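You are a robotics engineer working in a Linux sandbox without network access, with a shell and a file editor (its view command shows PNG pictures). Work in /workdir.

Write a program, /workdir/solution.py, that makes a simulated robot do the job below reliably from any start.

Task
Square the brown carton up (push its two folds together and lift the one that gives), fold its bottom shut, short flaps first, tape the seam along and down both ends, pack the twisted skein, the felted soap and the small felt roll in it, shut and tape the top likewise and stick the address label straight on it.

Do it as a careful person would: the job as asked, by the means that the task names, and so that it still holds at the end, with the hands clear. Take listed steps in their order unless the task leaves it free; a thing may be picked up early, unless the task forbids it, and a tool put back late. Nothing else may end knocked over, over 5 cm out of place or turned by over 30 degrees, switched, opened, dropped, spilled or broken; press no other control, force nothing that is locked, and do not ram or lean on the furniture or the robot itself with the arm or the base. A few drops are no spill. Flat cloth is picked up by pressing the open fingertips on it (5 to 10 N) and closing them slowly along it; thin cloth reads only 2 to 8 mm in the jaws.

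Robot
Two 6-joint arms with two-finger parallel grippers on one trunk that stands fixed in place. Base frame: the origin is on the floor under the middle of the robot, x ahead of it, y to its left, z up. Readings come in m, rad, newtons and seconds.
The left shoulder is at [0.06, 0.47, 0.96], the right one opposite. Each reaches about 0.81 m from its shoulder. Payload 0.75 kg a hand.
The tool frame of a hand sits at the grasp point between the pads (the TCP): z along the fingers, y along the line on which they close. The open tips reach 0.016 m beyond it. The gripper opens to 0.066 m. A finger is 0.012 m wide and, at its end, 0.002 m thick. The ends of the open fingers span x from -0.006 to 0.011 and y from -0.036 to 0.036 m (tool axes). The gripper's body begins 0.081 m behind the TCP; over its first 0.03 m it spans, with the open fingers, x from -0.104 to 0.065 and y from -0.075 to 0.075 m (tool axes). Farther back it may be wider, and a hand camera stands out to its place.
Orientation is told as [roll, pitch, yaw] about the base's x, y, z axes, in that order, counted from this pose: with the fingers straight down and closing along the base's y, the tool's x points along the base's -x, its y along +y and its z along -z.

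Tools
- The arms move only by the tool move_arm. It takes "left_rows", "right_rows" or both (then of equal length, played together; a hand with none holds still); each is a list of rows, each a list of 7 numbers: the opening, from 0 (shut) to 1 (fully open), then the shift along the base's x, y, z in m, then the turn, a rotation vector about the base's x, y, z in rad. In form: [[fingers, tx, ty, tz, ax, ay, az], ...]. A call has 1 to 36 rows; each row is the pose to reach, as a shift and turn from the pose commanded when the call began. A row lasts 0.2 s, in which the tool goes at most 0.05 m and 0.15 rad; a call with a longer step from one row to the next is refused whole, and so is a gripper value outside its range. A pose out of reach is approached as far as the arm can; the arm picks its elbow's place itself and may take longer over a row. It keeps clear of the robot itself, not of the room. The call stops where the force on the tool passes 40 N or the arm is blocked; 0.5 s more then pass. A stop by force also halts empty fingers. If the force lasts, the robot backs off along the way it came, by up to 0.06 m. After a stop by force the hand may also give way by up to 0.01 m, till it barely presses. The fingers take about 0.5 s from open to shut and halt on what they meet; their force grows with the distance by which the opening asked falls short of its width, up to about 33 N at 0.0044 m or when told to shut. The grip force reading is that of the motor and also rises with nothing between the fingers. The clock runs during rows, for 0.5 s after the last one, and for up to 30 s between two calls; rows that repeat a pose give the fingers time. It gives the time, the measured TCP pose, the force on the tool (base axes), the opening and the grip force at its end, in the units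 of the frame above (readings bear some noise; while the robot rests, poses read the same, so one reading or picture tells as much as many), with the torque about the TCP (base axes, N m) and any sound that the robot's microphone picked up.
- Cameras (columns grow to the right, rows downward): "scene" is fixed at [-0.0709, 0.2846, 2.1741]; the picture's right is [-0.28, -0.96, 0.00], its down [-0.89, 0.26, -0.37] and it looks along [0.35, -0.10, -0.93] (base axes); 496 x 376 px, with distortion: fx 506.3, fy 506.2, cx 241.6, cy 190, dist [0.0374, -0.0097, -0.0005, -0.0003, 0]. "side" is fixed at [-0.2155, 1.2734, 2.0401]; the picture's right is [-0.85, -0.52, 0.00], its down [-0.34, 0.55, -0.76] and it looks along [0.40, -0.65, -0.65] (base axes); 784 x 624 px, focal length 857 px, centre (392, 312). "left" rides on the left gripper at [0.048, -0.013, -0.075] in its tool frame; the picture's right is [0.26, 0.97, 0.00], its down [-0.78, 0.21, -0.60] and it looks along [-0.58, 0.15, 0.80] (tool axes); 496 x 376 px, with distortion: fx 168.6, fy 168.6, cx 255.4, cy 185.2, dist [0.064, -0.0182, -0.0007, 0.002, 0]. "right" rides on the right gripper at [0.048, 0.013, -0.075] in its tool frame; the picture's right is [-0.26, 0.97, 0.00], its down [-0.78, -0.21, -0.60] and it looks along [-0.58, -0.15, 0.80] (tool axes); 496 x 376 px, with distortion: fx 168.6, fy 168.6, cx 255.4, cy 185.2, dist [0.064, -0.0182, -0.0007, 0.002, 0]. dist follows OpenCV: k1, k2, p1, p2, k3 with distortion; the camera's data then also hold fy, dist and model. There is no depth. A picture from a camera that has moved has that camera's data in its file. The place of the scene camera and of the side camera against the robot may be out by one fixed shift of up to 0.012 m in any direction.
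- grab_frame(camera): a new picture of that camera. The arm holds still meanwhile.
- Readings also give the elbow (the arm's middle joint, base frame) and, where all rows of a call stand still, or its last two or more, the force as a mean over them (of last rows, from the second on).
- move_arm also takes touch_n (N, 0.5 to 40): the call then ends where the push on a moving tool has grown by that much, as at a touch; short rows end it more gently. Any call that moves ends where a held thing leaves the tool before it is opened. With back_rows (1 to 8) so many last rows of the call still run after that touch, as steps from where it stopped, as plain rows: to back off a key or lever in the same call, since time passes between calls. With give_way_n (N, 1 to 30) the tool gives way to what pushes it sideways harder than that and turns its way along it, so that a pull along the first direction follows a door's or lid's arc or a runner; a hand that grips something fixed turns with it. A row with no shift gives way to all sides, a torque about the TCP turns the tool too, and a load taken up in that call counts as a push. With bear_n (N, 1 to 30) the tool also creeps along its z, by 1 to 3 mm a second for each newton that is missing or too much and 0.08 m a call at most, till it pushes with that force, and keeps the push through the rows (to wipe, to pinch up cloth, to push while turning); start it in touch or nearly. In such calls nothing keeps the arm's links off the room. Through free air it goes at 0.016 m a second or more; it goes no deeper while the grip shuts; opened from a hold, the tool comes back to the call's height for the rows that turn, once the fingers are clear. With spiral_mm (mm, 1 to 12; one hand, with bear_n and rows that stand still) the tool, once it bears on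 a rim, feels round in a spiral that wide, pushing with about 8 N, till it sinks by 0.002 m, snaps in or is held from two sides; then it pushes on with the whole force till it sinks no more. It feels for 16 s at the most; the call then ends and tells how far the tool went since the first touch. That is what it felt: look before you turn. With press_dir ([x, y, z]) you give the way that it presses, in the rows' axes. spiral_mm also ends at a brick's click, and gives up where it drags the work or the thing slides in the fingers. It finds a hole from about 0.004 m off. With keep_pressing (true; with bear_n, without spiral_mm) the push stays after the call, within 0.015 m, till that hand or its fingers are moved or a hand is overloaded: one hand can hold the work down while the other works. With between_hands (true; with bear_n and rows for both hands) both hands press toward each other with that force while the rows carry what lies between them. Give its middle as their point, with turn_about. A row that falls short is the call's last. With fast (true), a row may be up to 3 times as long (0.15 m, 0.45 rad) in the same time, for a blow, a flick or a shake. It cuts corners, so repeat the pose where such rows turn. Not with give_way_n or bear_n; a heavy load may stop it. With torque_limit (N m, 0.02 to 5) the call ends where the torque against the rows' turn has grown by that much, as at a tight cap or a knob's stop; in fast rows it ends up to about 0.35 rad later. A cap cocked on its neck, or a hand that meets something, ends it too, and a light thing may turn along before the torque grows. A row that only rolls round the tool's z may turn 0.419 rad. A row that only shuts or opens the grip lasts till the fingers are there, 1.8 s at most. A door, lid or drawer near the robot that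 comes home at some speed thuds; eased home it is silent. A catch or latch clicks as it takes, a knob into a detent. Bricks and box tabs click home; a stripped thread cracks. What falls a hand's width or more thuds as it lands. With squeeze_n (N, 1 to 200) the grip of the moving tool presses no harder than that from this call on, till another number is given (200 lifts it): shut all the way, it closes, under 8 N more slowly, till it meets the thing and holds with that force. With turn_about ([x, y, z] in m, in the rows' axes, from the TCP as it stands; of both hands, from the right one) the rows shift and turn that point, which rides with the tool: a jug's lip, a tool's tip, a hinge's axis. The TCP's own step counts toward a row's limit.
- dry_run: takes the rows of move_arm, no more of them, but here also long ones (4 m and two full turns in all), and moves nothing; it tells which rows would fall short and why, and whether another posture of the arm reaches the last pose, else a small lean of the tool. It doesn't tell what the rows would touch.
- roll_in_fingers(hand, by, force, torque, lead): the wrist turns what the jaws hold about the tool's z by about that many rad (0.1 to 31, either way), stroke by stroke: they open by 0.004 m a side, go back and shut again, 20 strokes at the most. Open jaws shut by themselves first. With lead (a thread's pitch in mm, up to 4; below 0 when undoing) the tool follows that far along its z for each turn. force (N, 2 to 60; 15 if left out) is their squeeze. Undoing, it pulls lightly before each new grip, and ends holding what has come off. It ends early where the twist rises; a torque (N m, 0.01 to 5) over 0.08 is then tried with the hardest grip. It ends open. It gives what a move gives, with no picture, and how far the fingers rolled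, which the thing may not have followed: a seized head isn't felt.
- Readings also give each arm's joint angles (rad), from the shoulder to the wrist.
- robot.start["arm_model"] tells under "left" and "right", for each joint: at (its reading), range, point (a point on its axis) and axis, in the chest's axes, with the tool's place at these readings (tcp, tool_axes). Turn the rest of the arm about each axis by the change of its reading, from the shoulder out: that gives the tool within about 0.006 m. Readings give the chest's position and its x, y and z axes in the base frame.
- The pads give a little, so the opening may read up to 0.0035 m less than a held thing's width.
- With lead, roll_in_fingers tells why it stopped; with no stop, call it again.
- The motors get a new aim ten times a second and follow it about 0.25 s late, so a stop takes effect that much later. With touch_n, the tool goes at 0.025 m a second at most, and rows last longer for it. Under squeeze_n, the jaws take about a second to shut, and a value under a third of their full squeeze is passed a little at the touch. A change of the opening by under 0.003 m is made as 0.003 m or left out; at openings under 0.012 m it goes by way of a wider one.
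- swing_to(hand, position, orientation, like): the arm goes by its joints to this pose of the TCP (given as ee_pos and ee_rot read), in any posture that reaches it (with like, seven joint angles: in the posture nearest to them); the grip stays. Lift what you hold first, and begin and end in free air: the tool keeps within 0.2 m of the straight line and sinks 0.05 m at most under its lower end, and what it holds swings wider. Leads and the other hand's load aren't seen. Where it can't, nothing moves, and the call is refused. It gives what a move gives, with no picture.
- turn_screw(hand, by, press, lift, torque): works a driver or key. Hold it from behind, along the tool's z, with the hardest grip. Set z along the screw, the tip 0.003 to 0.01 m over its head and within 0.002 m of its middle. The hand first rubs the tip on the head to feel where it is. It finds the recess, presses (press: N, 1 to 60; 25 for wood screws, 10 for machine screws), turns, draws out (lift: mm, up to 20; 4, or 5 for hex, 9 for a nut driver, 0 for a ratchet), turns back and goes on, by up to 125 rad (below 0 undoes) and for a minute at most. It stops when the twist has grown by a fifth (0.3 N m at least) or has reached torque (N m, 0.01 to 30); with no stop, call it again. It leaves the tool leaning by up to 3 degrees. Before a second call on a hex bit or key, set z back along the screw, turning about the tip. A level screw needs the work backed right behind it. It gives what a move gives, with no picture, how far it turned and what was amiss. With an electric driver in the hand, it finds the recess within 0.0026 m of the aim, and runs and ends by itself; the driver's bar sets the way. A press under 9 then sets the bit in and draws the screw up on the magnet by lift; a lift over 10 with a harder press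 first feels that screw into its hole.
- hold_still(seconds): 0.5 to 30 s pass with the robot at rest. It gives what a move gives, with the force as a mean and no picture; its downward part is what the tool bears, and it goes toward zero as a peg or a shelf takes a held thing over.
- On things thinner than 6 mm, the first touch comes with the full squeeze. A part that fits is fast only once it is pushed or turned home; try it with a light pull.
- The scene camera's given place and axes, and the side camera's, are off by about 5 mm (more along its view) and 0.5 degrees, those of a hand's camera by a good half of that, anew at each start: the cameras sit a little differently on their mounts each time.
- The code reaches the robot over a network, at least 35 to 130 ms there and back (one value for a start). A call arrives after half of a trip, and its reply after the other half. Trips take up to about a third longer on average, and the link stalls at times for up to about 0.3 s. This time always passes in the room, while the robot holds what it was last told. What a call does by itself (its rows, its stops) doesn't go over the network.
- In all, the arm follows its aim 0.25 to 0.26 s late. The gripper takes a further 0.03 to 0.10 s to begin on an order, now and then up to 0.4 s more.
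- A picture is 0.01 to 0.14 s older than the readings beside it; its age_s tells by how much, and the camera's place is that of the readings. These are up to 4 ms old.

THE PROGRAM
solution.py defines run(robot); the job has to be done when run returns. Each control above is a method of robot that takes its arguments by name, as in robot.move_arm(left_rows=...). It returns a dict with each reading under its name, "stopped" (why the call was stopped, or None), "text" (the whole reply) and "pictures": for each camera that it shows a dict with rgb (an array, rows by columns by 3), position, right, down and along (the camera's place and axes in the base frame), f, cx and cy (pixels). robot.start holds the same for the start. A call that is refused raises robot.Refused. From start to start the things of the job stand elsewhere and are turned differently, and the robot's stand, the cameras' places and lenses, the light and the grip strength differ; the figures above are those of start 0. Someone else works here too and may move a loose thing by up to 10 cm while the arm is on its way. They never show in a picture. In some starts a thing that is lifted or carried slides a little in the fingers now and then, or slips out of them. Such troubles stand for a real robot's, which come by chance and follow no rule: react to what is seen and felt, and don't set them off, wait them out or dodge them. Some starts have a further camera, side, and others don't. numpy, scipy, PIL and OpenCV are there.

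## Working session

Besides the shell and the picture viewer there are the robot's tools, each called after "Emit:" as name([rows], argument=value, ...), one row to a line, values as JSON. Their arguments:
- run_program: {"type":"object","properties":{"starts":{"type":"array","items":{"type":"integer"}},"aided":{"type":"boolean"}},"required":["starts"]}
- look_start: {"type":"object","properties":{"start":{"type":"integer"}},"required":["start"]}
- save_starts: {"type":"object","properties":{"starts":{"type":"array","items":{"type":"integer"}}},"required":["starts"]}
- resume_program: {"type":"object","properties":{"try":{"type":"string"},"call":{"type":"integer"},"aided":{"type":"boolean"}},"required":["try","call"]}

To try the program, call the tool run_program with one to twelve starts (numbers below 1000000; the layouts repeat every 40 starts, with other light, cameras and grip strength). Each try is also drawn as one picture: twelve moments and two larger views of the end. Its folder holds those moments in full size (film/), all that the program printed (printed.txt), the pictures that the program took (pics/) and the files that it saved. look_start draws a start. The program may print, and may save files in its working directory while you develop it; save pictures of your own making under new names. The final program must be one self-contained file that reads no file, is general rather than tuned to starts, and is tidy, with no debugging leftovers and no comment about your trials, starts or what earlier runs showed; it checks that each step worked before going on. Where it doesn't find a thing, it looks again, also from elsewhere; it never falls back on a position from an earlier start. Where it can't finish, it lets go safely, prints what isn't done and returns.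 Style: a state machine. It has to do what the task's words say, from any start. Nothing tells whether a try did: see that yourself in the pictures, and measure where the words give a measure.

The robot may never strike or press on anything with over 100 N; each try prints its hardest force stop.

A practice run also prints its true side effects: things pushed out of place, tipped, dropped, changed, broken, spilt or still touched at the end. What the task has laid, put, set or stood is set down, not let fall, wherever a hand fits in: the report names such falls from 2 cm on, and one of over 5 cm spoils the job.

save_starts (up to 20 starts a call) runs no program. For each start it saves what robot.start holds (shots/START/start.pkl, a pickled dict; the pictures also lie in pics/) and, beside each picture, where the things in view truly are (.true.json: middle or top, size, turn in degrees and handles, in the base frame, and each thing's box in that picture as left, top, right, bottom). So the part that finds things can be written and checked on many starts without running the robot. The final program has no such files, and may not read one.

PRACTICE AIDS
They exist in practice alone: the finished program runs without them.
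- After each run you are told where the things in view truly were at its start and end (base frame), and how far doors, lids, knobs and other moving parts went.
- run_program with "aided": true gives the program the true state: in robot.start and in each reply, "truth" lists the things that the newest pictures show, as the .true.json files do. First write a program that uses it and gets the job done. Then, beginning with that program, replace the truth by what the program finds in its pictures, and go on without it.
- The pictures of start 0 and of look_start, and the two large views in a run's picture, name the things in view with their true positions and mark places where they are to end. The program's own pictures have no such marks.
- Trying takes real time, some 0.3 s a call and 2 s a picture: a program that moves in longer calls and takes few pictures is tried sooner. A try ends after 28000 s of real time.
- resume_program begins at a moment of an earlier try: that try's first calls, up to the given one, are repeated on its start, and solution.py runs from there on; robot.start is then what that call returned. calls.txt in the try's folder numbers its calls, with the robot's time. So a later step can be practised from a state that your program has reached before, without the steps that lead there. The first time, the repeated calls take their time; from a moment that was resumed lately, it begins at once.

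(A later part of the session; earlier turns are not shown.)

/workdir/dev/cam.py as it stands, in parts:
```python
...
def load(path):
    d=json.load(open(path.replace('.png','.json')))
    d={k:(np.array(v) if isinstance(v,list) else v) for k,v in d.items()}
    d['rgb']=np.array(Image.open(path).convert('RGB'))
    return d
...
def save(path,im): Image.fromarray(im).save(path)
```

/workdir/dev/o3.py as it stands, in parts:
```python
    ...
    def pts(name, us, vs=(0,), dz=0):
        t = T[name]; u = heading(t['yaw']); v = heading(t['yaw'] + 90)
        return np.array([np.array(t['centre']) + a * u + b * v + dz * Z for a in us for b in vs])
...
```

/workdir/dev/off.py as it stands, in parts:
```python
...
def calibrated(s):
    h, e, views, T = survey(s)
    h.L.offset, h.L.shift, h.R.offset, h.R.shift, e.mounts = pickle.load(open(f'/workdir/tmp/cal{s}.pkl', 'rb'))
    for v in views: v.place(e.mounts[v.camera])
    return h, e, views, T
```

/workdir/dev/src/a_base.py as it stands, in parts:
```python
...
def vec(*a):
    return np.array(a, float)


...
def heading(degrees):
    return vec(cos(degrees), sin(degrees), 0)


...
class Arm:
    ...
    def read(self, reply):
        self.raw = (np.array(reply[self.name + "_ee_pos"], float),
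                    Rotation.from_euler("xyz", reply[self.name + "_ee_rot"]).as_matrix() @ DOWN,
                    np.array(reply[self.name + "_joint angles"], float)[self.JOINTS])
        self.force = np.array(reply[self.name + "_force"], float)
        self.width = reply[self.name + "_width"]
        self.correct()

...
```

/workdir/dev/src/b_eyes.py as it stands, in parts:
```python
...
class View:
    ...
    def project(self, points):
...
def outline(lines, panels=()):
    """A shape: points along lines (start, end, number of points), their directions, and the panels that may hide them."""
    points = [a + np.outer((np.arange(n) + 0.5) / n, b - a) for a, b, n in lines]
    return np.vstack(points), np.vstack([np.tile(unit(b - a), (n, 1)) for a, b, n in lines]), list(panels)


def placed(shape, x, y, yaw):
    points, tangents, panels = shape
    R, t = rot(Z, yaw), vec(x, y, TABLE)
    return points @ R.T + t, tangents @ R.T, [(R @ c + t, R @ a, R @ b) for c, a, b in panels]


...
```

```bash
cd /workdir; for f in e27 e29 e30 e33 e35 e36 e37; do echo "#### $f"; cat dev/$f.py; done; cat dev/dbg.py; cat dev/mont.py
```

```text
#### e27
def run(robot):
    b = Hands(robot); b.L.grip = 0; b.R.grip = 0.5
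    b.go(R=(b.R.p + 0.07 * Z - 0.09 * Y,), free="R")
    c, ya, yb = frame(b); print(c, ya, yb); b.tr()
    p, R = b.L.aim; goal = vec(0.37, 0.02, TABLE); angle = 155 - ya
    b.go(L=[(c + (goal - c) * k + rot(Z, angle * k) @ (p - c) + np.interp(k, [0, 0.2, 0.8, 1], [0.01, 0.02, 0.02, 0]) * Z, rot(Z, angle * k) @ R) for k in np.linspace(0, 1, 6)], step=0.02); b.joints()
    b.go(L=(None, None, None, -4 * Z))
    c, ya, yb = frame(b); print(c, ya, yb); b.tr()
    n = heading(ya - 90)
    vee(b, "R", c - 0.07 * n + 0.171 * Z - 0.02 * heading(ya), n, (90,), start=40)
    c, ya, yb = frame(b); print(c, ya, yb)
    straddle(b, c, ya)
    b.go(R=(b.R.aim[0] + 0.08 * Z - 0.06 * n, None, None, 0 * Z), free="R"); b.show("alone", "L"); b.tr()
    h = take_gun(b)
    b.look("right")
    b.dump()
#### e29
def run(robot):
    b = Hands(robot); b.L.grip = 0.6; b.R.grip = 0
    c, ya, yb = frame(b)
    s = heading(ya); n = heading(ya + 90); top = c + 0.1745 * Z
    h = nominal(b, 52); h.fix()
    edge = top - 0.107 * s
    b.R.push = 3.5 * Z
    b.R.cmd = b.R.command(b.R.p, b.R.R, b.R.q, b.R.drag)
    b.go(R=(*h.at(edge - 0.012 * s - 0.05 * Z, s, -93), None, 3.5 * Z + 7 * s), step=0.005); h.fix(False, f"pressed {tang(b.R, s):.1f}")
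    b.go(R=h.at(edge - 0.012 * s - 0.03 * Z, s, -95), step=0.005); h.fix(True, f"-30 {tang(b.R, s):.1f}")
    b.go(R=h.at(edge - 0.012 * s - 0.01 * Z, s, -100), step=0.005); h.fix(False, f"-10 {tang(b.R, s):.1f}")
    b.go(R=h.at(edge - 0.012 * s + 0.004 * Z, s, -108), step=0.005); h.fix(False, f"a {tang(b.R, s):.1f}")
    b.go(R=(*h.at(edge - 0.008 * s + 0.016 * Z, s, -114), None, 3.5 * Z + 4 * s), step=0.005); h.fix(False, "b")
    b.go(R=(*h.at(edge + 0.012 * s + 0.014 * Z, s, -116), None, 1 * Z), step=0.005); h.fix(False, "c")
    if (h.now()[0] - edge) @ s < 0.002:
        return
    b.go(R=(*h.at(edge + 0.04 * s + 0.012 * Z, s, -116), None, -4 * Z), step=0.008); h.fix(True, "d")
    b.go(R=h.at(top + 0.012 * Z - 0.03 * s, s, -110), step=0.01); h.fix(True, "mid")
    b.go(L=(b.L.p + 0.045 * Z,), step=0.008, free="L"); h.fix(False, "left off")
    b.go(L=(b.L.p - 0.08 * n, None, 1), free="L")
    c, ya, yb = frame(b); s = heading(ya); n = heading(ya + 90); top = c + 0.1745 * Z
    steady(b, "L", top - 0.07 * n - 0.02 * s, n); h.fix(False, "steady")
    for x, psi in ((0.0, -110), (0.03, -115), (0.06, -125), (0.08, -135), (0.10, -150)):
        c, ya, yb = frame(b, False); s = heading(ya); n = heading(ya + 90); top = c + 0.1745 * Z
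        b.go(R=h.at(top + 0.012 * Z + x * s, s, psi), step=0.01); h.fix(True, f"{x}")
    edge = top + 0.107 * s
    b.go(R=(*h.at(edge + 0.015 * s + 0.008 * Z, s, -155), None, 1 * Z), step=0.005); h.fix(True, "e")
    b.go(R=(*h.at(edge + 0.012 * s - 0.005 * Z, s, -160), None, 3.5 * Z - 6 * s), step=0.005); h.fix(True, f"f {tang(b.R, s):.1f}")
    for z in (-0.025, -0.045):
        b.go(R=h.at(edge + 0.012 * s + z * Z, s, -160), step=0.006); h.fix(False, f"{z} {tang(b.R, s):.1f}")
    b.joints(); b.look("scene")
    b.dump()
#### e30
def run(robot):
    b = Hands(robot); b.L.grip = 1; b.R.grip = 0
    c, ya, yb = frame(b)
    s = heading(ya); n = heading(ya + 90); top = c + 0.1745 * Z
    h = nominal(b, 52); h.fix()
    edge = top + 0.107 * s
    b.R.push = 3.5 * Z - 5 * s
    b.R.cmd = b.R.command(b.R.p, b.R.R, b.R.q, b.R.drag)
    at = edge + 0.013 * s - 0.06 * Z
    b.go(R=h.at(at - 0.015 * Z, s, -157), step=0.006); h.fix(False, f"lower {tang(b.R, s):.1f}")
    for psi in (-150, -143, -136, -128):
        b.go(R=h.at(at + (0.004 if psi > -140 else 0) * s, s, psi), step=0.006); h.fix(False, f"{psi} {tang(b.R, s):.1f}")
    for d in (0.01, 0.03):
        b.go(R=(*h.at(at + d * s, s, -128), None, 3.5 * Z), step=0.01); h.fix(False, f"away {d} {tang(b.R, s):.1f}")
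    b.go(R=h.at(at + 0.04 * s + 0.12 * Z, s, -120), free="R"); h.fix(False, "up")
    b.go(R=h.at(at + 0.02 * s + 0.14 * Z + 0.2 * n, s, -100), free="R")
    b.go(L=(b.L.p + 0.06 * Z, None, None, 0 * Z), step=0.01, free="L"); b.tr()
    b.travel(L=(top + 0.16 * s + 0.05 * Z, lean(ya + 180, 30), 1)); b.look("left"); b.look("scene")
    b.travel(L=(top - 0.19 * s + 0.06 * Z - 0.04 * n, lean(ya + 160, 45, 180), 1)); b.look("left"); b.joints(); b.tr()
    b.dump()
#### e33
def run(robot):
    b = Hands(robot); b.L.grip = 1; b.R.grip = 1
    c, ya, yb = frame(b)
    foot = tip_on_end(b, c, ya)
    b.travel(L=(vec(0.3, 0.3, 1.05), lean(-30, 0), 1))
    set_upright(b, foot, ya, vec(0.37, 0.02, TABLE), 150)
    b.look("scene"); b.dump()
#### e35
def lab(b, cam="side"):
    b.look(cam); t = b.truth.get("address label")
    print("   LAB", t and {k: v for k, v in t.items() if k not in ("name", "box")})
    return t
def run(robot):
    b = Hands(robot); b.L.grip = 1; b.R.grip = 1
    t = lab(b) or lab(b, "scene")
    c = np.array(t["centre"]); ya = t["yaw"] + 90; u = heading(ya)
    R = min((lean(ya, 55, s) for s in (90, -90)), key=lambda R: b.R.cost(min(b.R.postures(c, R)[0], key=b.R.cost)))
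    p = c - 0.043 * u
    b.travel(L=(vec(0.3, 0.3, 1.05), lean(-30, 0), 1), R=tip_at(p - 0.06 * u + 0.05 * Z, R, 0.7)); b.joints()
    b.go(R=tip_at(p - 0.03 * u, R), free="R"); b.settle("R"); b.look("right")
    b.go(R=tip_at(p, R), step=0.008); b.show("at", "R"); b.look("right"); lab(b)
    b.go(R=[(None, None, 0)] * 4); b.show("pinch", "R"); b.look("right"); lab(b)
    for k in (0.015, 0.04, 0.08):
        b.go(R=tip_at(p + k * Z - 0.3 * k * u, R), step=0.008); b.show(k, "R"); lab(b)
    b.look("right")
    b.travel(R=tip_at(vec(0.42, -0.2, 1.0), rot(Z, 20) @ R)); lab(b); b.look("right")
    b.dump()
#### e36
def lab(b, cam="side"):
    b.look(cam); t = b.truth.get("address label")
    print("   LAB", t and {k: v for k, v in t.items() if k not in ("name", "box", "size")}, b.truth.get("brown carton", {}).get("centre"))
    return t
def run(robot):
    b = Hands(robot); b.L.grip = 1; b.R.grip = 0
    c, ya, yb = frame(b); u = heading(ya + 180); top = c + 0.1745 * Z
    t = lab(b)
    inhand = b.R.R.T @ (np.array(t["centre"]) - b.R.tip); print(inhand, c, ya)
    dyaw = wrap(ya + 180 - (t["yaw"] + 90))
    R = rot(Z, dyaw) @ b.R.R
    far = top + 0.057 * u
    off = R @ inhand; d = unit(off); L = norm(off) + 0.057
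    p = far - L * d
    b.travel(R=tip_at(p + 0.05 * Z, R, 0)); b.settle("R"); b.joints(); t = lab(b)
    off = np.array(t["centre"]) - b.R.tip; d = unit(off); L = norm(off) + 0.057; p = far - L * d; print(off, L)
    b.go(R=tip_at(p + 0.01 * Z, R), step=0.01, free="R"); lab(b)
    for a in (45, 38, 30, 20, 10, 4):
        t = math.radians(a)
        b.go(R=tip_at(far - (L - 0.003) * math.cos(t) * u + (L * math.sin(t) - 0.002) * Z, R), step=0.006); b.show(a, "R"); lab(b)
    b.look("right")
    b.go(R=[(None, None, 0.15)] * 3); b.show("open", "R"); lab(b)
    for k in (0.01, 0.03):
        b.go(R=tip_at(far - (L + k) * u + 0.006 * Z, R), step=0.004); b.show(k, "R"); lab(b)
    b.look("right")
    b.go(R=tip_at(far - (L + 0.05) * u + 0.06 * Z, R)); lab(b)
    b.look("right")
    b.dump()
#### e37
def lab(b, cam="side"):
    b.look(cam); t = b.truth.get("address label")
    print("   LAB", t and {k: v for k, v in t.items() if k not in ("name", "box", "size")}, b.truth.get("brown carton", {}).get("centre"))
    return t
def run(robot):
    b = Hands(robot); b.L.grip = 1; b.R.grip = 0
    c, ya, yb = frame(b); u = heading(ya + 180); top = c + 0.1745 * Z
    t = lab(b); m = np.array(t["centre"]); m[2] = top[2]
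    R = min((lean(ya, 15, s) for s in (0, 180)), key=lambda R: R[:, 0] @ u)
    b.travel(L=tip_at(m + 0.02 * u + 0.06 * Z, R, 0.7)); b.joints(); b.settle("L")
    b.go(L=tip_at(m + 0.02 * u + 0.015 * Z, R), free="L"); b.look("left")
    b.go(L=tip_at(m + 0.02 * u, R, None, -6 * Z), step=0.005); b.show("press"); lab(b)
    b.go(R=[(None, None, 0.15)] * 3); b.show("open", "R"); lab(b); p = b.R.tip + 0.002 * Z; RR = b.R.aim[1]
    for k in (0.005, 0.01, 0.02, 0.04):
        b.go(R=tip_at(p - k * u, RR), step=0.004); b.show(k, "R"); lab(b)
    b.look("right")
    b.go(R=tip_at(p - 0.07 * u + 0.04 * Z - 0.05 * Y, RR)); lab(b)
    b.look("right"); b.look("left")
    b.go(L=tip_at(m + 0.02 * u + 0.02 * Z, R, None, 0 * Z), free="L"); lab(b)
    b.travel(R=(vec(0.3, -0.2, 1.05), lean(30, 0), 1))
    for k in (-0.01, -0.045):
        b.go(L=tip_at(m + k * u + 0.02 * Z, R), free="L")
        b.go(L=tip_at(m + k * u, R, None, -6 * Z), step=0.005); b.show("press", "L"); lab(b)
        b.go(L=tip_at(m + k * u + 0.02 * Z, R, None, 0 * Z), free="L"); lab(b)
    b.go(L=tip_at(m + 0.06 * Z + 0.05 * u, R), free="L"); b.look("left"); lab(b)
    b.dump()
# ---------------------------------------------------------------- development aids
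import pickle
np.set_printoptions(precision=4, suppress=True, linewidth=200)
LOG = []
_go = Hands.go
def go(self, *a, **k):
    r = _go(self, *a, **k)
    for x in (self.L, self.R):
        if x.missed:
            print(f"  REACH {x.name} short by {x.missed:.3f} going to {x.aim[0].round(3)} q {x.aim_q.round(2)}"); x.missed = 0.0
    self.n = getattr(self, "n", 0) + 1
    extra = [l for l in self.reply["text"].split("\n") if not l.startswith(("left", "right", "chest", "time_s", "truth", "stops so far"))]
    if r and "as much as was asked" not in self.reply["stopped"]:
        print("  STOP", self.reply["stopped"][:200])
    elif extra and not r:
        print("  TEXT", " | ".join(extra)[:300])
    LOG.append(({x.name: (x.cmd, x.aim) for x in (self.L, self.R)}, {k: v for k, v in self.reply.items() if k not in ("pictures", "truth", "text")}))
    return r
Hands.go = go
def dump(self):
    pickle.dump(LOG, open("log.pkl", "wb"))
    pickle.dump({x.name: (x.cmd, x.aim, x.aim_q, x.drag, x.grip) for x in (self.L, self.R)}, open("arms.pkl", "wb"))
def show(self, tag="", which="LR"):
    print(f"[{self.reply['time_s']:.0f}s] {tag}", *(f"{a.name[0]}: tip {a.tip.round(3)} e {((a.p - a.aim[0]) * 1000).round(0)} r {np.degrees(rotvec(a.R @ a.aim[1].T)).round(0)} F {a.force.round(0)} w {a.width}" for a in (self.L, self.R) if a.name[0].upper() in which))
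def look(self, cam):
    r = self.robot.grab_frame(camera=cam)
    self.truth = {t["name"]: t for t in r.get("truth", [])}
    self.known = {**getattr(self, "known", {}), **self.truth}
    LOG.append(("truth", cam, self.truth))
    return r["pictures"][cam]
def tr(self, cam="side", gun=False):
    self.look(cam)
    T = self.truth
    c = T.get("brown carton")
    print("   T", c and (c["centre"], c["yaw"], c["tilt"]), " ".join("".join(w[0] for w in n.split()[2:]) + f"={t['now']:.0f}" for n, t in sorted(T.items()) if "now" in t and "carton" in n),
          [v for k, v in T.get("teal tape gun", {}).items() if k in ("centre", "yaw", "tilt", "handles")] if gun else "")
Hands.dump, Hands.show, Hands.look, Hands.tr = dump, show, look, tr
def pose(self):
    self.look("side")
    c = self.known["brown carton"]
    return np.array(c["centre"]), c["yaw"], c["tilt"]
def wall(self):
    T = self.truth
    return T["brown carton left wall"]["now"] if "brown carton left wall" in T else 180 - T["brown carton back wall"]["now"]
Hands.pose, Hands.wall = pose, wall
def gun(self, cam="side"):
    self.look(cam)
    t = self.truth.get("teal tape gun")
    if t:
        a = self.R
        print("   G", t["centre"], t["yaw"], t["tilt"], t["foot_top_z"], t["handles"], "| in hand", (a.R.T @ (np.array(t["centre"]) - a.p) * 1000).round(0), (a.R.T @ (np.array(t["handles"][0]) - a.p) * 1000).round(0), [k for k in self.truth if "tape" in k])
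    return t
Hands.gun = gun
def reach_note(self):
    print("   q", self.L.q.round(2), self.R.q.round(2))
Hands.joints = reach_note
import sys
from PIL import Image, ImageDraw
def mont(out, files, cols=2, scale=1.0, rot=False, crop=None):
    ims=[]
    for f in files:
        im=Image.open(f).convert('RGB')
        if crop: im=im.crop(crop)
        if rot: im=im.rotate(180)
        im=im.resize((int(im.width*scale),int(im.height*scale)),Image.LANCZOS)
        ImageDraw.Draw(im).text((3,3),f.split('/')[-1],fill=(255,0,0))
        ims.append(im)
    w=max(i.width for i in ims); h=max(i.height for i in ims)
    W=Image.new('RGB',(w*cols,h*((len(ims)+cols-1)//cols)))
    for i,im in enumerate(ims): W.paste(im,((i%cols)*w,(i//cols)*h))
    W.save(out)
if __name__=='__main__':
    import argparse
    a=argparse.ArgumentParser(); a.add_argument('files',nargs='+'); a.add_argument('-o',default='/workdir/tmp/a.png'); a.add_argument('-c',type=int,default=2); a.add_argument('-s',type=float,default=1.0); a.add_argument('-r',action='store_true'); a.add_argument('-k',default=None)
    n=a.parse_args(); mont(n.o,n.files,n.c,n.s,n.r,tuple(map(int,n.k.split(','))) if n.k else None)
```

View /workdir/start0/pics/000_side.png

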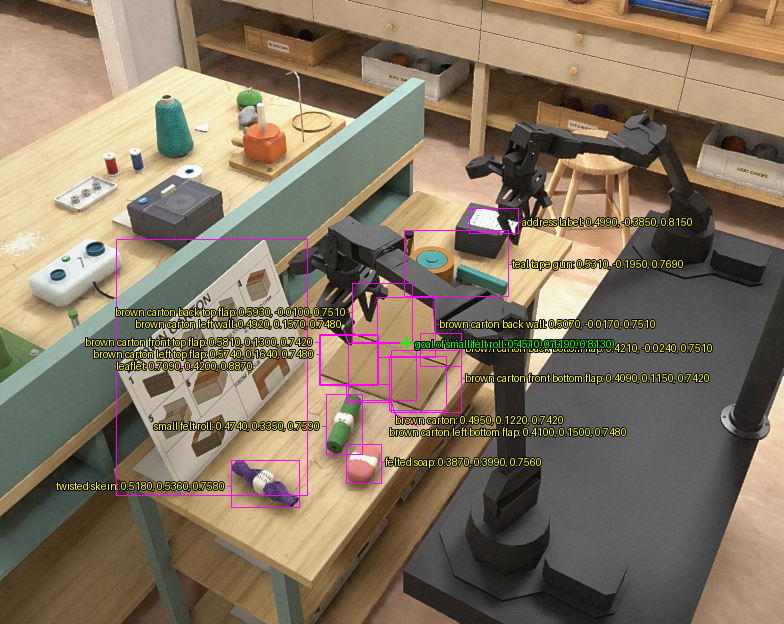

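```bash
cd /workdir; export OMP_NUM_THREADS=1; python3 - <<'E'
s=open('dev/o3.py').read()
s=s.replace("        t = T[name]; u","        if name not in T: return np.array([[0,0,5.0]])\n        t = T[name]; u")
open('dev/o3.py','w').write(s)
E
python3 dev/o3.py; python3 dev/lay.py
```

```text
ref [[142, 149, 166, 189, 210], [115, 125, 134, 154, 165], [80, 85, 95, 111, 117]]
carton [[32, 32, 32, 32, 32], [50, 50, 50, 50, 50], [170, 170, 170, 170, 170]]
skein [[5, 279, 284, 302, 332], [18, 24, 39, 41, 42], [70, 75, 100, 119, 166]]
soap [[8, 9, 11, 14, 15], [44, 45, 50, 52, 54], [195, 202, 222, 230, 244]]
roll [[84, 93, 98, 100, 101], [37, 45, 48, 51, 53], [89, 104, 130, 137, 146]]
handle [[150, 155, 164, 169, 169], [27, 31, 43, 48, 48], [68, 80, 137, 159, 169]]
hub [[139, 158, 165, 170, 170], [21, 28, 42, 52, 55], [122, 127, 138, 153, 173]]
orange [[29, 30, 40, 86, 109], [21, 24, 51, 63, 66], [92, 110, 137, 188, 192]]
label [[23, 27, 32, 37, 43], [10, 11, 14, 20, 23], [143, 170, 220, 262, 287]]
table [[17, 27, 33, 92, 143], [16, 24, 43, 45, 45], [68, 88, 187, 200, 207]]
panel [[68, 73, 83, 93, 106], [10, 15, 17, 19, 20], [92, 94, 98, 151, 185]]
0 [0.495 0.122] -85 L 0.042 0.042  R 0.018 0.017 gun [0.531, -0.195] -3 lab [0.499, -0.385] -81 leaf [0.709, 0.42] -88
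1 [0.465 0.11 ] -90 L 0.064 0.034  R 0.043 0.041 gun [0.489, -0.243] 6 lab [0.495, -0.41] -90 leaf [0.684, 0.32] -90
2 [0.379 0.138] -82 L 0.096 0.042  R 0.170 0.160 gun [0.481, -0.309] -6 lab [0.541, -0.487] -92 leaf [0.634, 0.27] -90
3 [0.375 0.128] -95 L 0.078 0.029  R 0.149 0.030 gun [0.451, -0.232] 23 lab [0.299, -0.443] -115 leaf [0.584, 0.32] -90
4 [0.415 0.21 ] -90.0 hidden ['teal tape gun']
5 [0.422 0.247] -72 L 0.028 0.025  R 0.089 0.089 gun [0.539, -0.127] 11 lab [0.499, -0.306] -103 leaf [0.638, 0.352] -85
6 [0.515 0.11 ] -90.0 hidden ['teal tape gun']
7 [0.365 0.09 ] -71 L 0.088 0.073  R 0.074 0.074 gun [0.422, -0.276] -4 lab [0.535, -0.46] -86 leaf [0.634, 0.27] -90
8 [0.46  0.125] -87 L 0.027 0.025  R 0.094 0.088 gun [0.514, -0.268] 3 lab [0.563, -0.435] -72 leaf [0.718, 0.324] -89
9 [0.388 0.106] -79 L 0.108 0.013  R 0.058 0.055 gun [0.472, -0.237] -3 lab [0.451, -0.46] -56 leaf [0.661, 0.258] -89
10 [0.418 0.103] -82 L 0.023 0.010  R 0.040 0.019 gun [0.515, -0.215] 11 lab [0.562, -0.438] -71 leaf [0.661, 0.271] -86
11 [0.41  0.197] -84 L 0.072 0.042  R 0.148 0.067 gun [0.55, -0.167] 16 lab [0.622, -0.394] -72 leaf [0.727, 0.4] -90
12 [0.436 0.102] -91 L 0.048 0.048  R 0.098 0.042 gun [0.508, -0.246] -5 lab [0.556, -0.432] -110 leaf [0.656, 0.356] -87
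13 [0.443 0.173] -70 L 0.300 0.047  R 0.046 0.034 gun [0.591, -0.128] 9 lab [0.596, -0.326] -115 leaf [0.716, 0.388] -86
14 [0.465 0.21 ] -90 L 0.127 0.079  R 0.044 0.042 gun [0.489, -0.144] 6 lab [0.495, -0.31] -90 leaf [0.684, 0.42] -90
15 [ 0.417 -0.014] -77 L 0.030 0.028  R 0.057 0.057 gun [0.504, -0.354] -6 lab [0.38, -0.538] -120 leaf [0.618, 0.208] -91
16 [0.415 0.01 ] -90.0 hidden ['teal tape gun']
17 [0.385 0.048] -78 L 0.041 0.041  R 0.106 0.103 gun [0.494, -0.35] 14 lab [0.587, -0.532] -105 leaf [0.662, 0.243] -96
18 [0.415 0.21 ] -90 L 0.147 0.003  R 0.044 0.042 gun [0.439, -0.144] 6 lab [0.445, -0.31] -90 leaf [0.634, 0.42] -90
19 [0.456 0.031] -105 L 0.041 0.041  R 0.108 0.018 gun [0.49, -0.312] 4 lab [0.539, -0.529] -100 leaf [0.677, 0.23] -91
20 [0.403 0.141] -80 L 0.045 0.019  R 0.119 0.109 gun [0.504, -0.255] -3 lab [0.406, -0.417] -109 leaf [0.661, 0.308] -86
21 [0.483 0.067] -98 L 0.093 0.093  R 0.093 0.050 gun [0.603, -0.22] 20 lab [0.571, -0.427] -76 leaf [0.734, 0.32] -90
22 [0.387 0.214] -90 L 0.067 0.060  R 0.073 0.046 gun [0.439, -0.144] 6 lab [0.445, -0.31] -90 leaf [0.634, 0.42] -90
23 [0.439 0.115] -77 L 0.109 0.094  R 0.064 0.062 gun [0.554, -0.25] 31 lab [0.649, -0.476] -80 leaf [0.734, 0.27] -90Traceback (most recent call last):
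  File "/workdir/dev/lay.py", line 19, in <module>
    T=things(s); c=T['brown carton']; e=H(c['yaw']); n=H(c['yaw']+90); C=np.array(c['centre'][:2])
                   ~^^^^^^^^^^^^^^^^
KeyError: 'brown carton'
```

```bash
cd /workdir; export OMP_NUM_THREADS=1; cat > dev/o4.py <<'E'
exec(open('/workdir/dev/off.py').read())
s=int(sys.argv[1]); h,e,views,T=calibrated(s)
idx=[int(a) for a in sys.argv[2:]]
W=Image.new('RGB',(496*3,376*((len(idx)+2)//3)))
for k,i in enumerate(idx):
    im=Image.fromarray(views[i].rgb)
    W.paste(im.rotate(180) if views[i].arm else im,(496*(k%3),376*(k//3)))
W.save('/workdir/tmp/a.png')
E
python3 dev/o4.py 10 0 1 2 3 14 15 18 19 20
```

```text
(no output)
```

View /workdir/tmp/a.png

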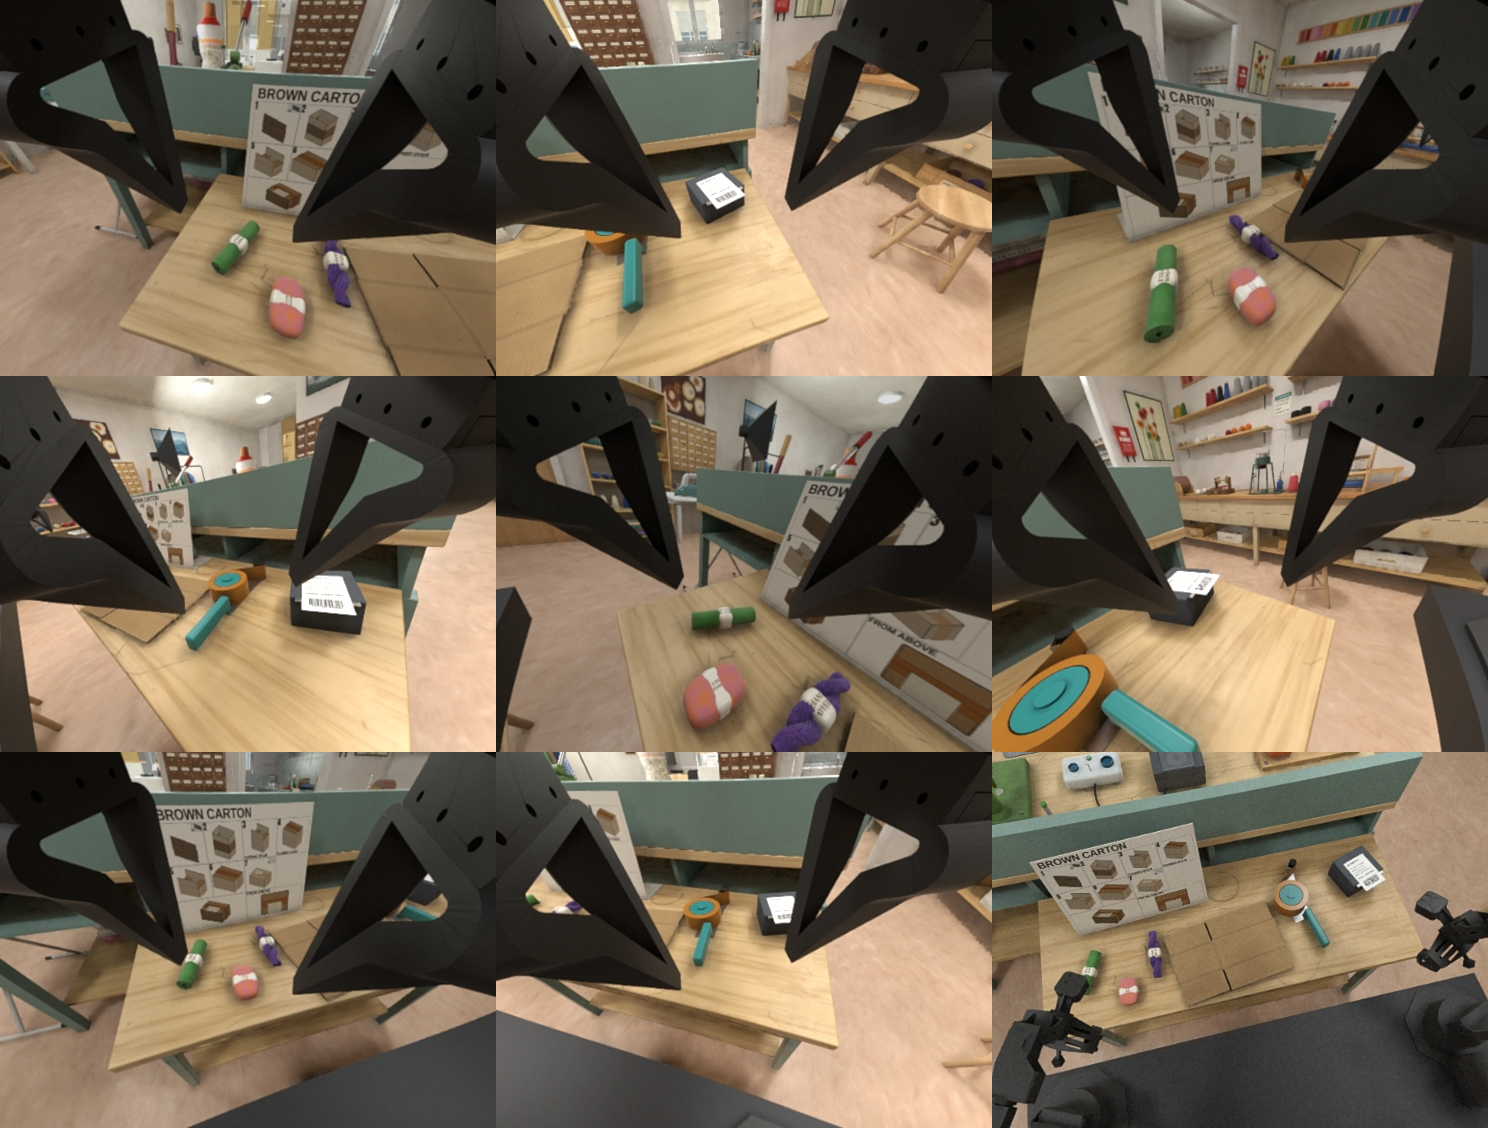

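```bash
cd /workdir; ls runs | tail -12; ls runs/055*; python3 - <<'E'
import pickle,glob
L=pickle.load(open(glob.glob('/workdir/runs/055*/log.pkl')[0],'rb'))
T=[l for l in L if l[0]=='truth']
for t in (T[0],T[-1]):
    print(t[1])
    for k,v in t[2].items(): print('  ',{a:b for a,b in v.items() if a!='box'})
E
cat runs/055*/calls.txt | tail -3 | cut -c1-200
```

```text
056_start2
057_start2
058_start2
059_start2
060_start0
060_start10
060_start22
060_start26
060_start3
060_start39
060_start5
060_start6
arms.pkl
calls.txt
film
film.png
log.pkl
pics
printed.txt
solution.py
side
   {'name': 'brown carton', 'centre': [0.411, 0.077, 0.861], 'size': [0.21, 0.101, 0.004], 'yaw': 156.0, 'tilt': 90, 'foot_top_z': [0.811, 0.912]}
   {'name': 'twisted skein', 'centre': [0.294, 0.369, 0.758], 'size': [0.15, 0.038, 0.037], 'yaw': -112.0, 'tilt': 0, 'foot_top_z': [0.74, 0.777]}
   {'name': 'brown carton inside', 'top': [0.382, 0.011, 0.906], 'size': [0.198, 0.128], 'yaw': 156.0}
   {'name': 'felted soap', 'centre': [0.41, 0.369, 0.756], 'size': [0.082, 0.054, 0.032], 'yaw': 144.0, 'tilt': 0, 'foot_top_z': [0.74, 0.772]}
   {'name': 'small felt roll', 'centre': [0.496, 0.365, 0.759], 'size': [0.13, 0.037, 0.038], 'yaw': -94.0, 'tilt': 0, 'foot_top_z': [0.74, 0.778]}
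   {'name': 'address label', 'centre': [0.541, -0.487, 0.815], 'size': [0.076, 0.114, 0.0], 'yaw': -92.0, 'tilt': 0, 'foot_top_z': [0.814, 0.816]}
   {'name': 'brown carton front bottom flap', 'centre': [0.397, 0.044, 0.912], 'handles': [[0.417, 0.006, 0.912]], 'moves': 'turns', 'axis': [0.92, -0.4, 0.0], 'pivot': [0.411, 0.077, 0.912], 'now': 90.4, 'shut_open': [90.0, 0.0]}
   {'name': 'teal tape gun', 'centre': [0.476, -0.31, 0.769], 'size': [0.307, 0.125, 0.058], 'yaw': -1.0, 'tilt': 0, 'foot_top_z': [0.74, 0.798], 'handles': [[0.382, -0.325, 0.769]]}
   {'name': 'brown carton left bottom flap', 'centre': [0.445, -0.015, 0.906], 'handles': [[0.411, -0.023, 0.904]], 'moves': 'turns', 'axis': [-0.44, -0.9, 0.0], 'pivot': [0.477, -0.031, 0.908], 'now': 93.9, 'shut_open': [90.0, 0.0]}
   {'name': 'brown carton right bottom flap', 'centre': [0.313, 0.04, 0.899], 'handles': [[0.346, 0.048, 0.893]], 'moves': 'turns', 'axis': [0.44, 0.9, 0.0], 'pivot': [0.282, 0.055, 0.908], 'now': 104.4, 'shut_open': [90.0, 0.0]}
   {'name': 'brown carton back bottom flap', 'centre': [0.362, -0.019, 0.912], 'handles': [[0.342, 0.019, 0.911]], 'moves': 'turns', 'axis': [-0.92, 0.4, 0.0], 'pivot': [0.348, -0.052, 0.912], 'now': 90.6, 'shut_open': [90.0, 0.0]}
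   {'name': 'brown carton front top flap', 'centre': [0.411, 0.077, 0.775], 'handles': [[0.411, 0.077, 0.748]], 'moves': 'turns', 'axis': [-0.92, 0.4, 0.0], 'pivot': [0.411, 0.077, 0.811], 'now': 0.1, 'shut_open': [90.0, 0.0]}
   {'name': 'brown carton right wall', 'centre': [0.281, 0.055, 0.861], 'moves': 'turns', 'axis': [0.0, 0.0, 1.0], 'pivot': [0.314, 0.117, 0.861], 'now': 87.3, 'shut_open': [90.0, 0.0]}
   {'name': 'brown carton left wall', 'centre': [0.477, -0.031, 0.861], 'moves': 'turns', 'axis': [0.0, 0.0, 1.0], 'pivot': [0.445, -0.092, 0.861], 'now': 87.3, 'shut_open': [90.0, 0.0]}
   {'name': 'brown carton back wall', 'centre': [0.348, -0.052, 0.861], 'moves': 'turns', 'axis': [0.0, 0.0, 1.0], 'pivot': [0.252, -0.008, 0.861], 'now': 92.7, 'shut_open': [90.0, 0.0]}
   {'name': 'brown carton right top flap', 'centre': [0.282, 0.055, 0.779], 'handles': [[0.282, 0.055, 0.752]], 'moves': 'turns', 'axis': [-0.44, -0.9, 0.0], 'pivot': [0.282, 0.055, 0.815], 'now': 0.0, 'shut_open': [90.0, 0.0]}
scene
   {'name': 'brown carton', 'centre': [0.371, 0.111, 0.792], 'size': [0.21, 0.101, 0.004], 'yaw': -27.0, 'tilt': 90, 'foot_top_z': [0.742, 0.843]}
   {'name': 'twisted skein', 'centre': [0.294, 0.369, 0.758], 'size': [0.15, 0.038, 0.037], 'yaw': -112.0, 'tilt': 0, 'foot_top_z': [0.74, 0.777]}
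   {'name': 'felted soap', 'centre': [0.41, 0.369, 0.756], 'size': [0.082, 0.054, 0.032], 'yaw': 144.0, 'tilt': 0, 'foot_top_z': [0.74, 0.772]}
   {'name': 'small felt roll', 'centre': [0.496, 0.365, 0.759], 'size': [0.13, 0.037, 0.038], 'yaw': -94.0, 'tilt': 0, 'foot_top_z': [0.74, 0.778]}
   {'name': 'address label', 'centre': [0.541, -0.487, 0.815], 'size': [0.076, 0.114, 0.0], 'yaw': -92.0, 'tilt': 0, 'foot_top_z': [0.814, 0.816]}
   {'name': 'brown carton back top flap', 'centre': [0.312, -0.021, 0.879], 'handles': [[0.312, -0.021, 0.906]], 'moves': 'turns', 'axis': [-0.89, 0.45, 0.0], 'pivot': [0.312, -0.021, 0.843], 'now': -0.2, 'shut_open': [90.0, 0.0]}
   {'name': 'brown carton left top flap', 'centre': [0.253, 0.09, 0.874], 'handles': [[0.259, 0.087, 0.901]], 'moves': 'turns', 'axis': [0.41, 0.91, 0.0], 'pivot': [0.246, 0.093, 0.839], 'now': 12.8, 'shut_open': [90.0, 0.0]}
   {'name': 'brown carton back wall', 'centre': [0.312, -0.021, 0.792], 'moves': 'turns', 'axis': [0.0, 0.0, -1.0], 'pivot': [0.407, -0.066, 0.792], 'now': 92.7, 'shut_open': [90.0, 0.0]}
   {'name': 'brown carton front top flap', 'centre': [0.371, 0.11, 0.879], 'handles': [[0.37, 0.109, 0.906]], 'moves': 'turns', 'axis': [0.89, -0.45, 0.0], 'pivot': [0.371, 0.111, 0.843], 'now': 1.3, 'shut_open': [90.0, 0.0]}
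   {'name': 'brown carton left wall', 'centre': [0.246, 0.093, 0.792], 'moves': 'turns', 'axis': [0.0, 0.0, -1.0], 'pivot': [0.219, 0.028, 0.792], 'now': 87.3, 'shut_open': [90.0, 0.0]}
   {'name': 'brown carton right top flap', 'centre': [0.436, -0.003, 0.875], 'handles': [[0.436, -0.002, 0.902]], 'moves': 'turns', 'axis': [-0.41, -0.91, 0.0], 'pivot': [0.437, -0.003, 0.839], 'now': 1.2, 'shut_open': [90.0, 0.0]}
   {'name': 'brown carton back bottom flap', 'centre': [0.328, 0.011, 0.742], 'handles': [[0.371, 0.02, 0.742]], 'moves': 'turns', 'axis': [0.89, -0.45, 0.0], 'pivot': [0.312, -0.021, 0.742], 'now': 90.6, 'shut_open': [90.0, 0.0]}
   {'name': 'brown carton left bottom flap', 'centre': [0.279, 0.078, 0.747], 'handles': [[0.294, 0.047, 0.748]], 'moves': 'turns', 'axis': [-0.41, -0.91, 0.0], 'pivot': [0.246, 0.093, 0.746], 'now': 92.3, 'shut_open': [90.0, 0.0]}
   {'name': 'brown carton right wall', 'centre': [0.437, -0.003, 0.792], 'moves': 'turns', 'axis': [0.0, 0.0, -1.0], 'pivot': [0.464, 0.062, 0.792], 'now': 87.3, 'shut_open': [90.0, 0.0]}
   {'name': 'brown carton front bottom flap', 'centre': [0.355, 0.079, 0.742], 'handles': [[0.312, 0.07, 0.742]], 'moves': 'turns', 'axis': [-0.89, 0.45, 0.0], 'pivot': [0.371, 0.111, 0.742], 'now': 90.4, 'shut_open': [90.0, 0.0]}
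   {'name': 'brown carton right bottom flap', 'centre': [0.405, 0.011, 0.753], 'handles': [[0.39, 0.043, 0.758]], 'moves': 'turns', 'axis': [0.41, 0.91, 0.0], 'pivot': [0.437, -0.003, 0.746], 'now': 101.7, 'shut_open': [90.0, 0.0]}
268 333.4 s move_arm
269 333.5 s grab_frame
270 333.6 s grab_frame
```

```bash
cd /workdir; export OMP_NUM_THREADS=1; cat > dev/o5.py <<'E'
exec(open('/workdir/dev/off.py').read())
def ring(c, r, n=24):
    return [(c + r * heading(a), c + r * heading(a + 360 / n), 1) for a in np.arange(0, 360, 360 / n)]
def boxl(lo, hi):
    P = lambda i, j, k: vec((lo, hi)[i][0], (lo, hi)[j][1], (lo, hi)[k][2])
    return [(P(0, j, k), P(1, j, k), 12) for j in (0, 1) for k in (0, 1)] + [(P(i, 0, k), P(i, 1, k), 3) for i in (0, 1) for k in (0, 1)] + [(P(i, j, 0), P(i, j, 1), 4) for i in (0, 1) for j in (0, 1)]
G = outline(ring(vec(0.04, 0.0085, 0.053), 0.054) + ring(vec(0.04, 0.0085, 0.054), 0.038) + ring(vec(0.04, 0.0085, 0.005), 0.054) + boxl((-0.1535, -0.03, 0.012), (-0.025, -0.006, 0.046)) + ring(vec(0.1415, -0.0505, 0.053), 0.012, 8)+ ring(vec(0.1415, -0.0505, 0.005), 0.012, 8))
tiles = []
for s, idx in ((3, (3, 5, 13, 15)), (10, (7, 9, 11, 13)), (22, (5, 9, 11, 13))):
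    h, e, views, T = calibrated(s); t = T['teal tape gun']
    P = placed(G, *t['centre'][:2], t['yaw'])[0]
    for i in idx:
        v = views[i]; u = v.project(P); c = np.clip(np.median(u, 0), (90, 70), (496 - 90, 376 - 70)).astype(int)
        im = cv2.resize(v.rgb[c[1] - 70:c[1] + 70, c[0] - 90:c[0] + 90], None, fx=2.5, fy=2.5, interpolation=cv2.INTER_CUBIC)
        for x in (u - (c - (90, 70)) + 0.5) * 2.5 - 0.5:
            cv2.circle(im, (int(round(x[0])), int(round(x[1]))), 1, (255, 0, 255), -1)
        tiles.append(im[::-1, ::-1])
Image.fromarray(np.vstack([np.hstack(tiles[k:k + 4]) for k in (0, 4, 8)])).save('/workdir/tmp/a.png')
E
python3 dev/o5.py
```

```text
(no output)
```

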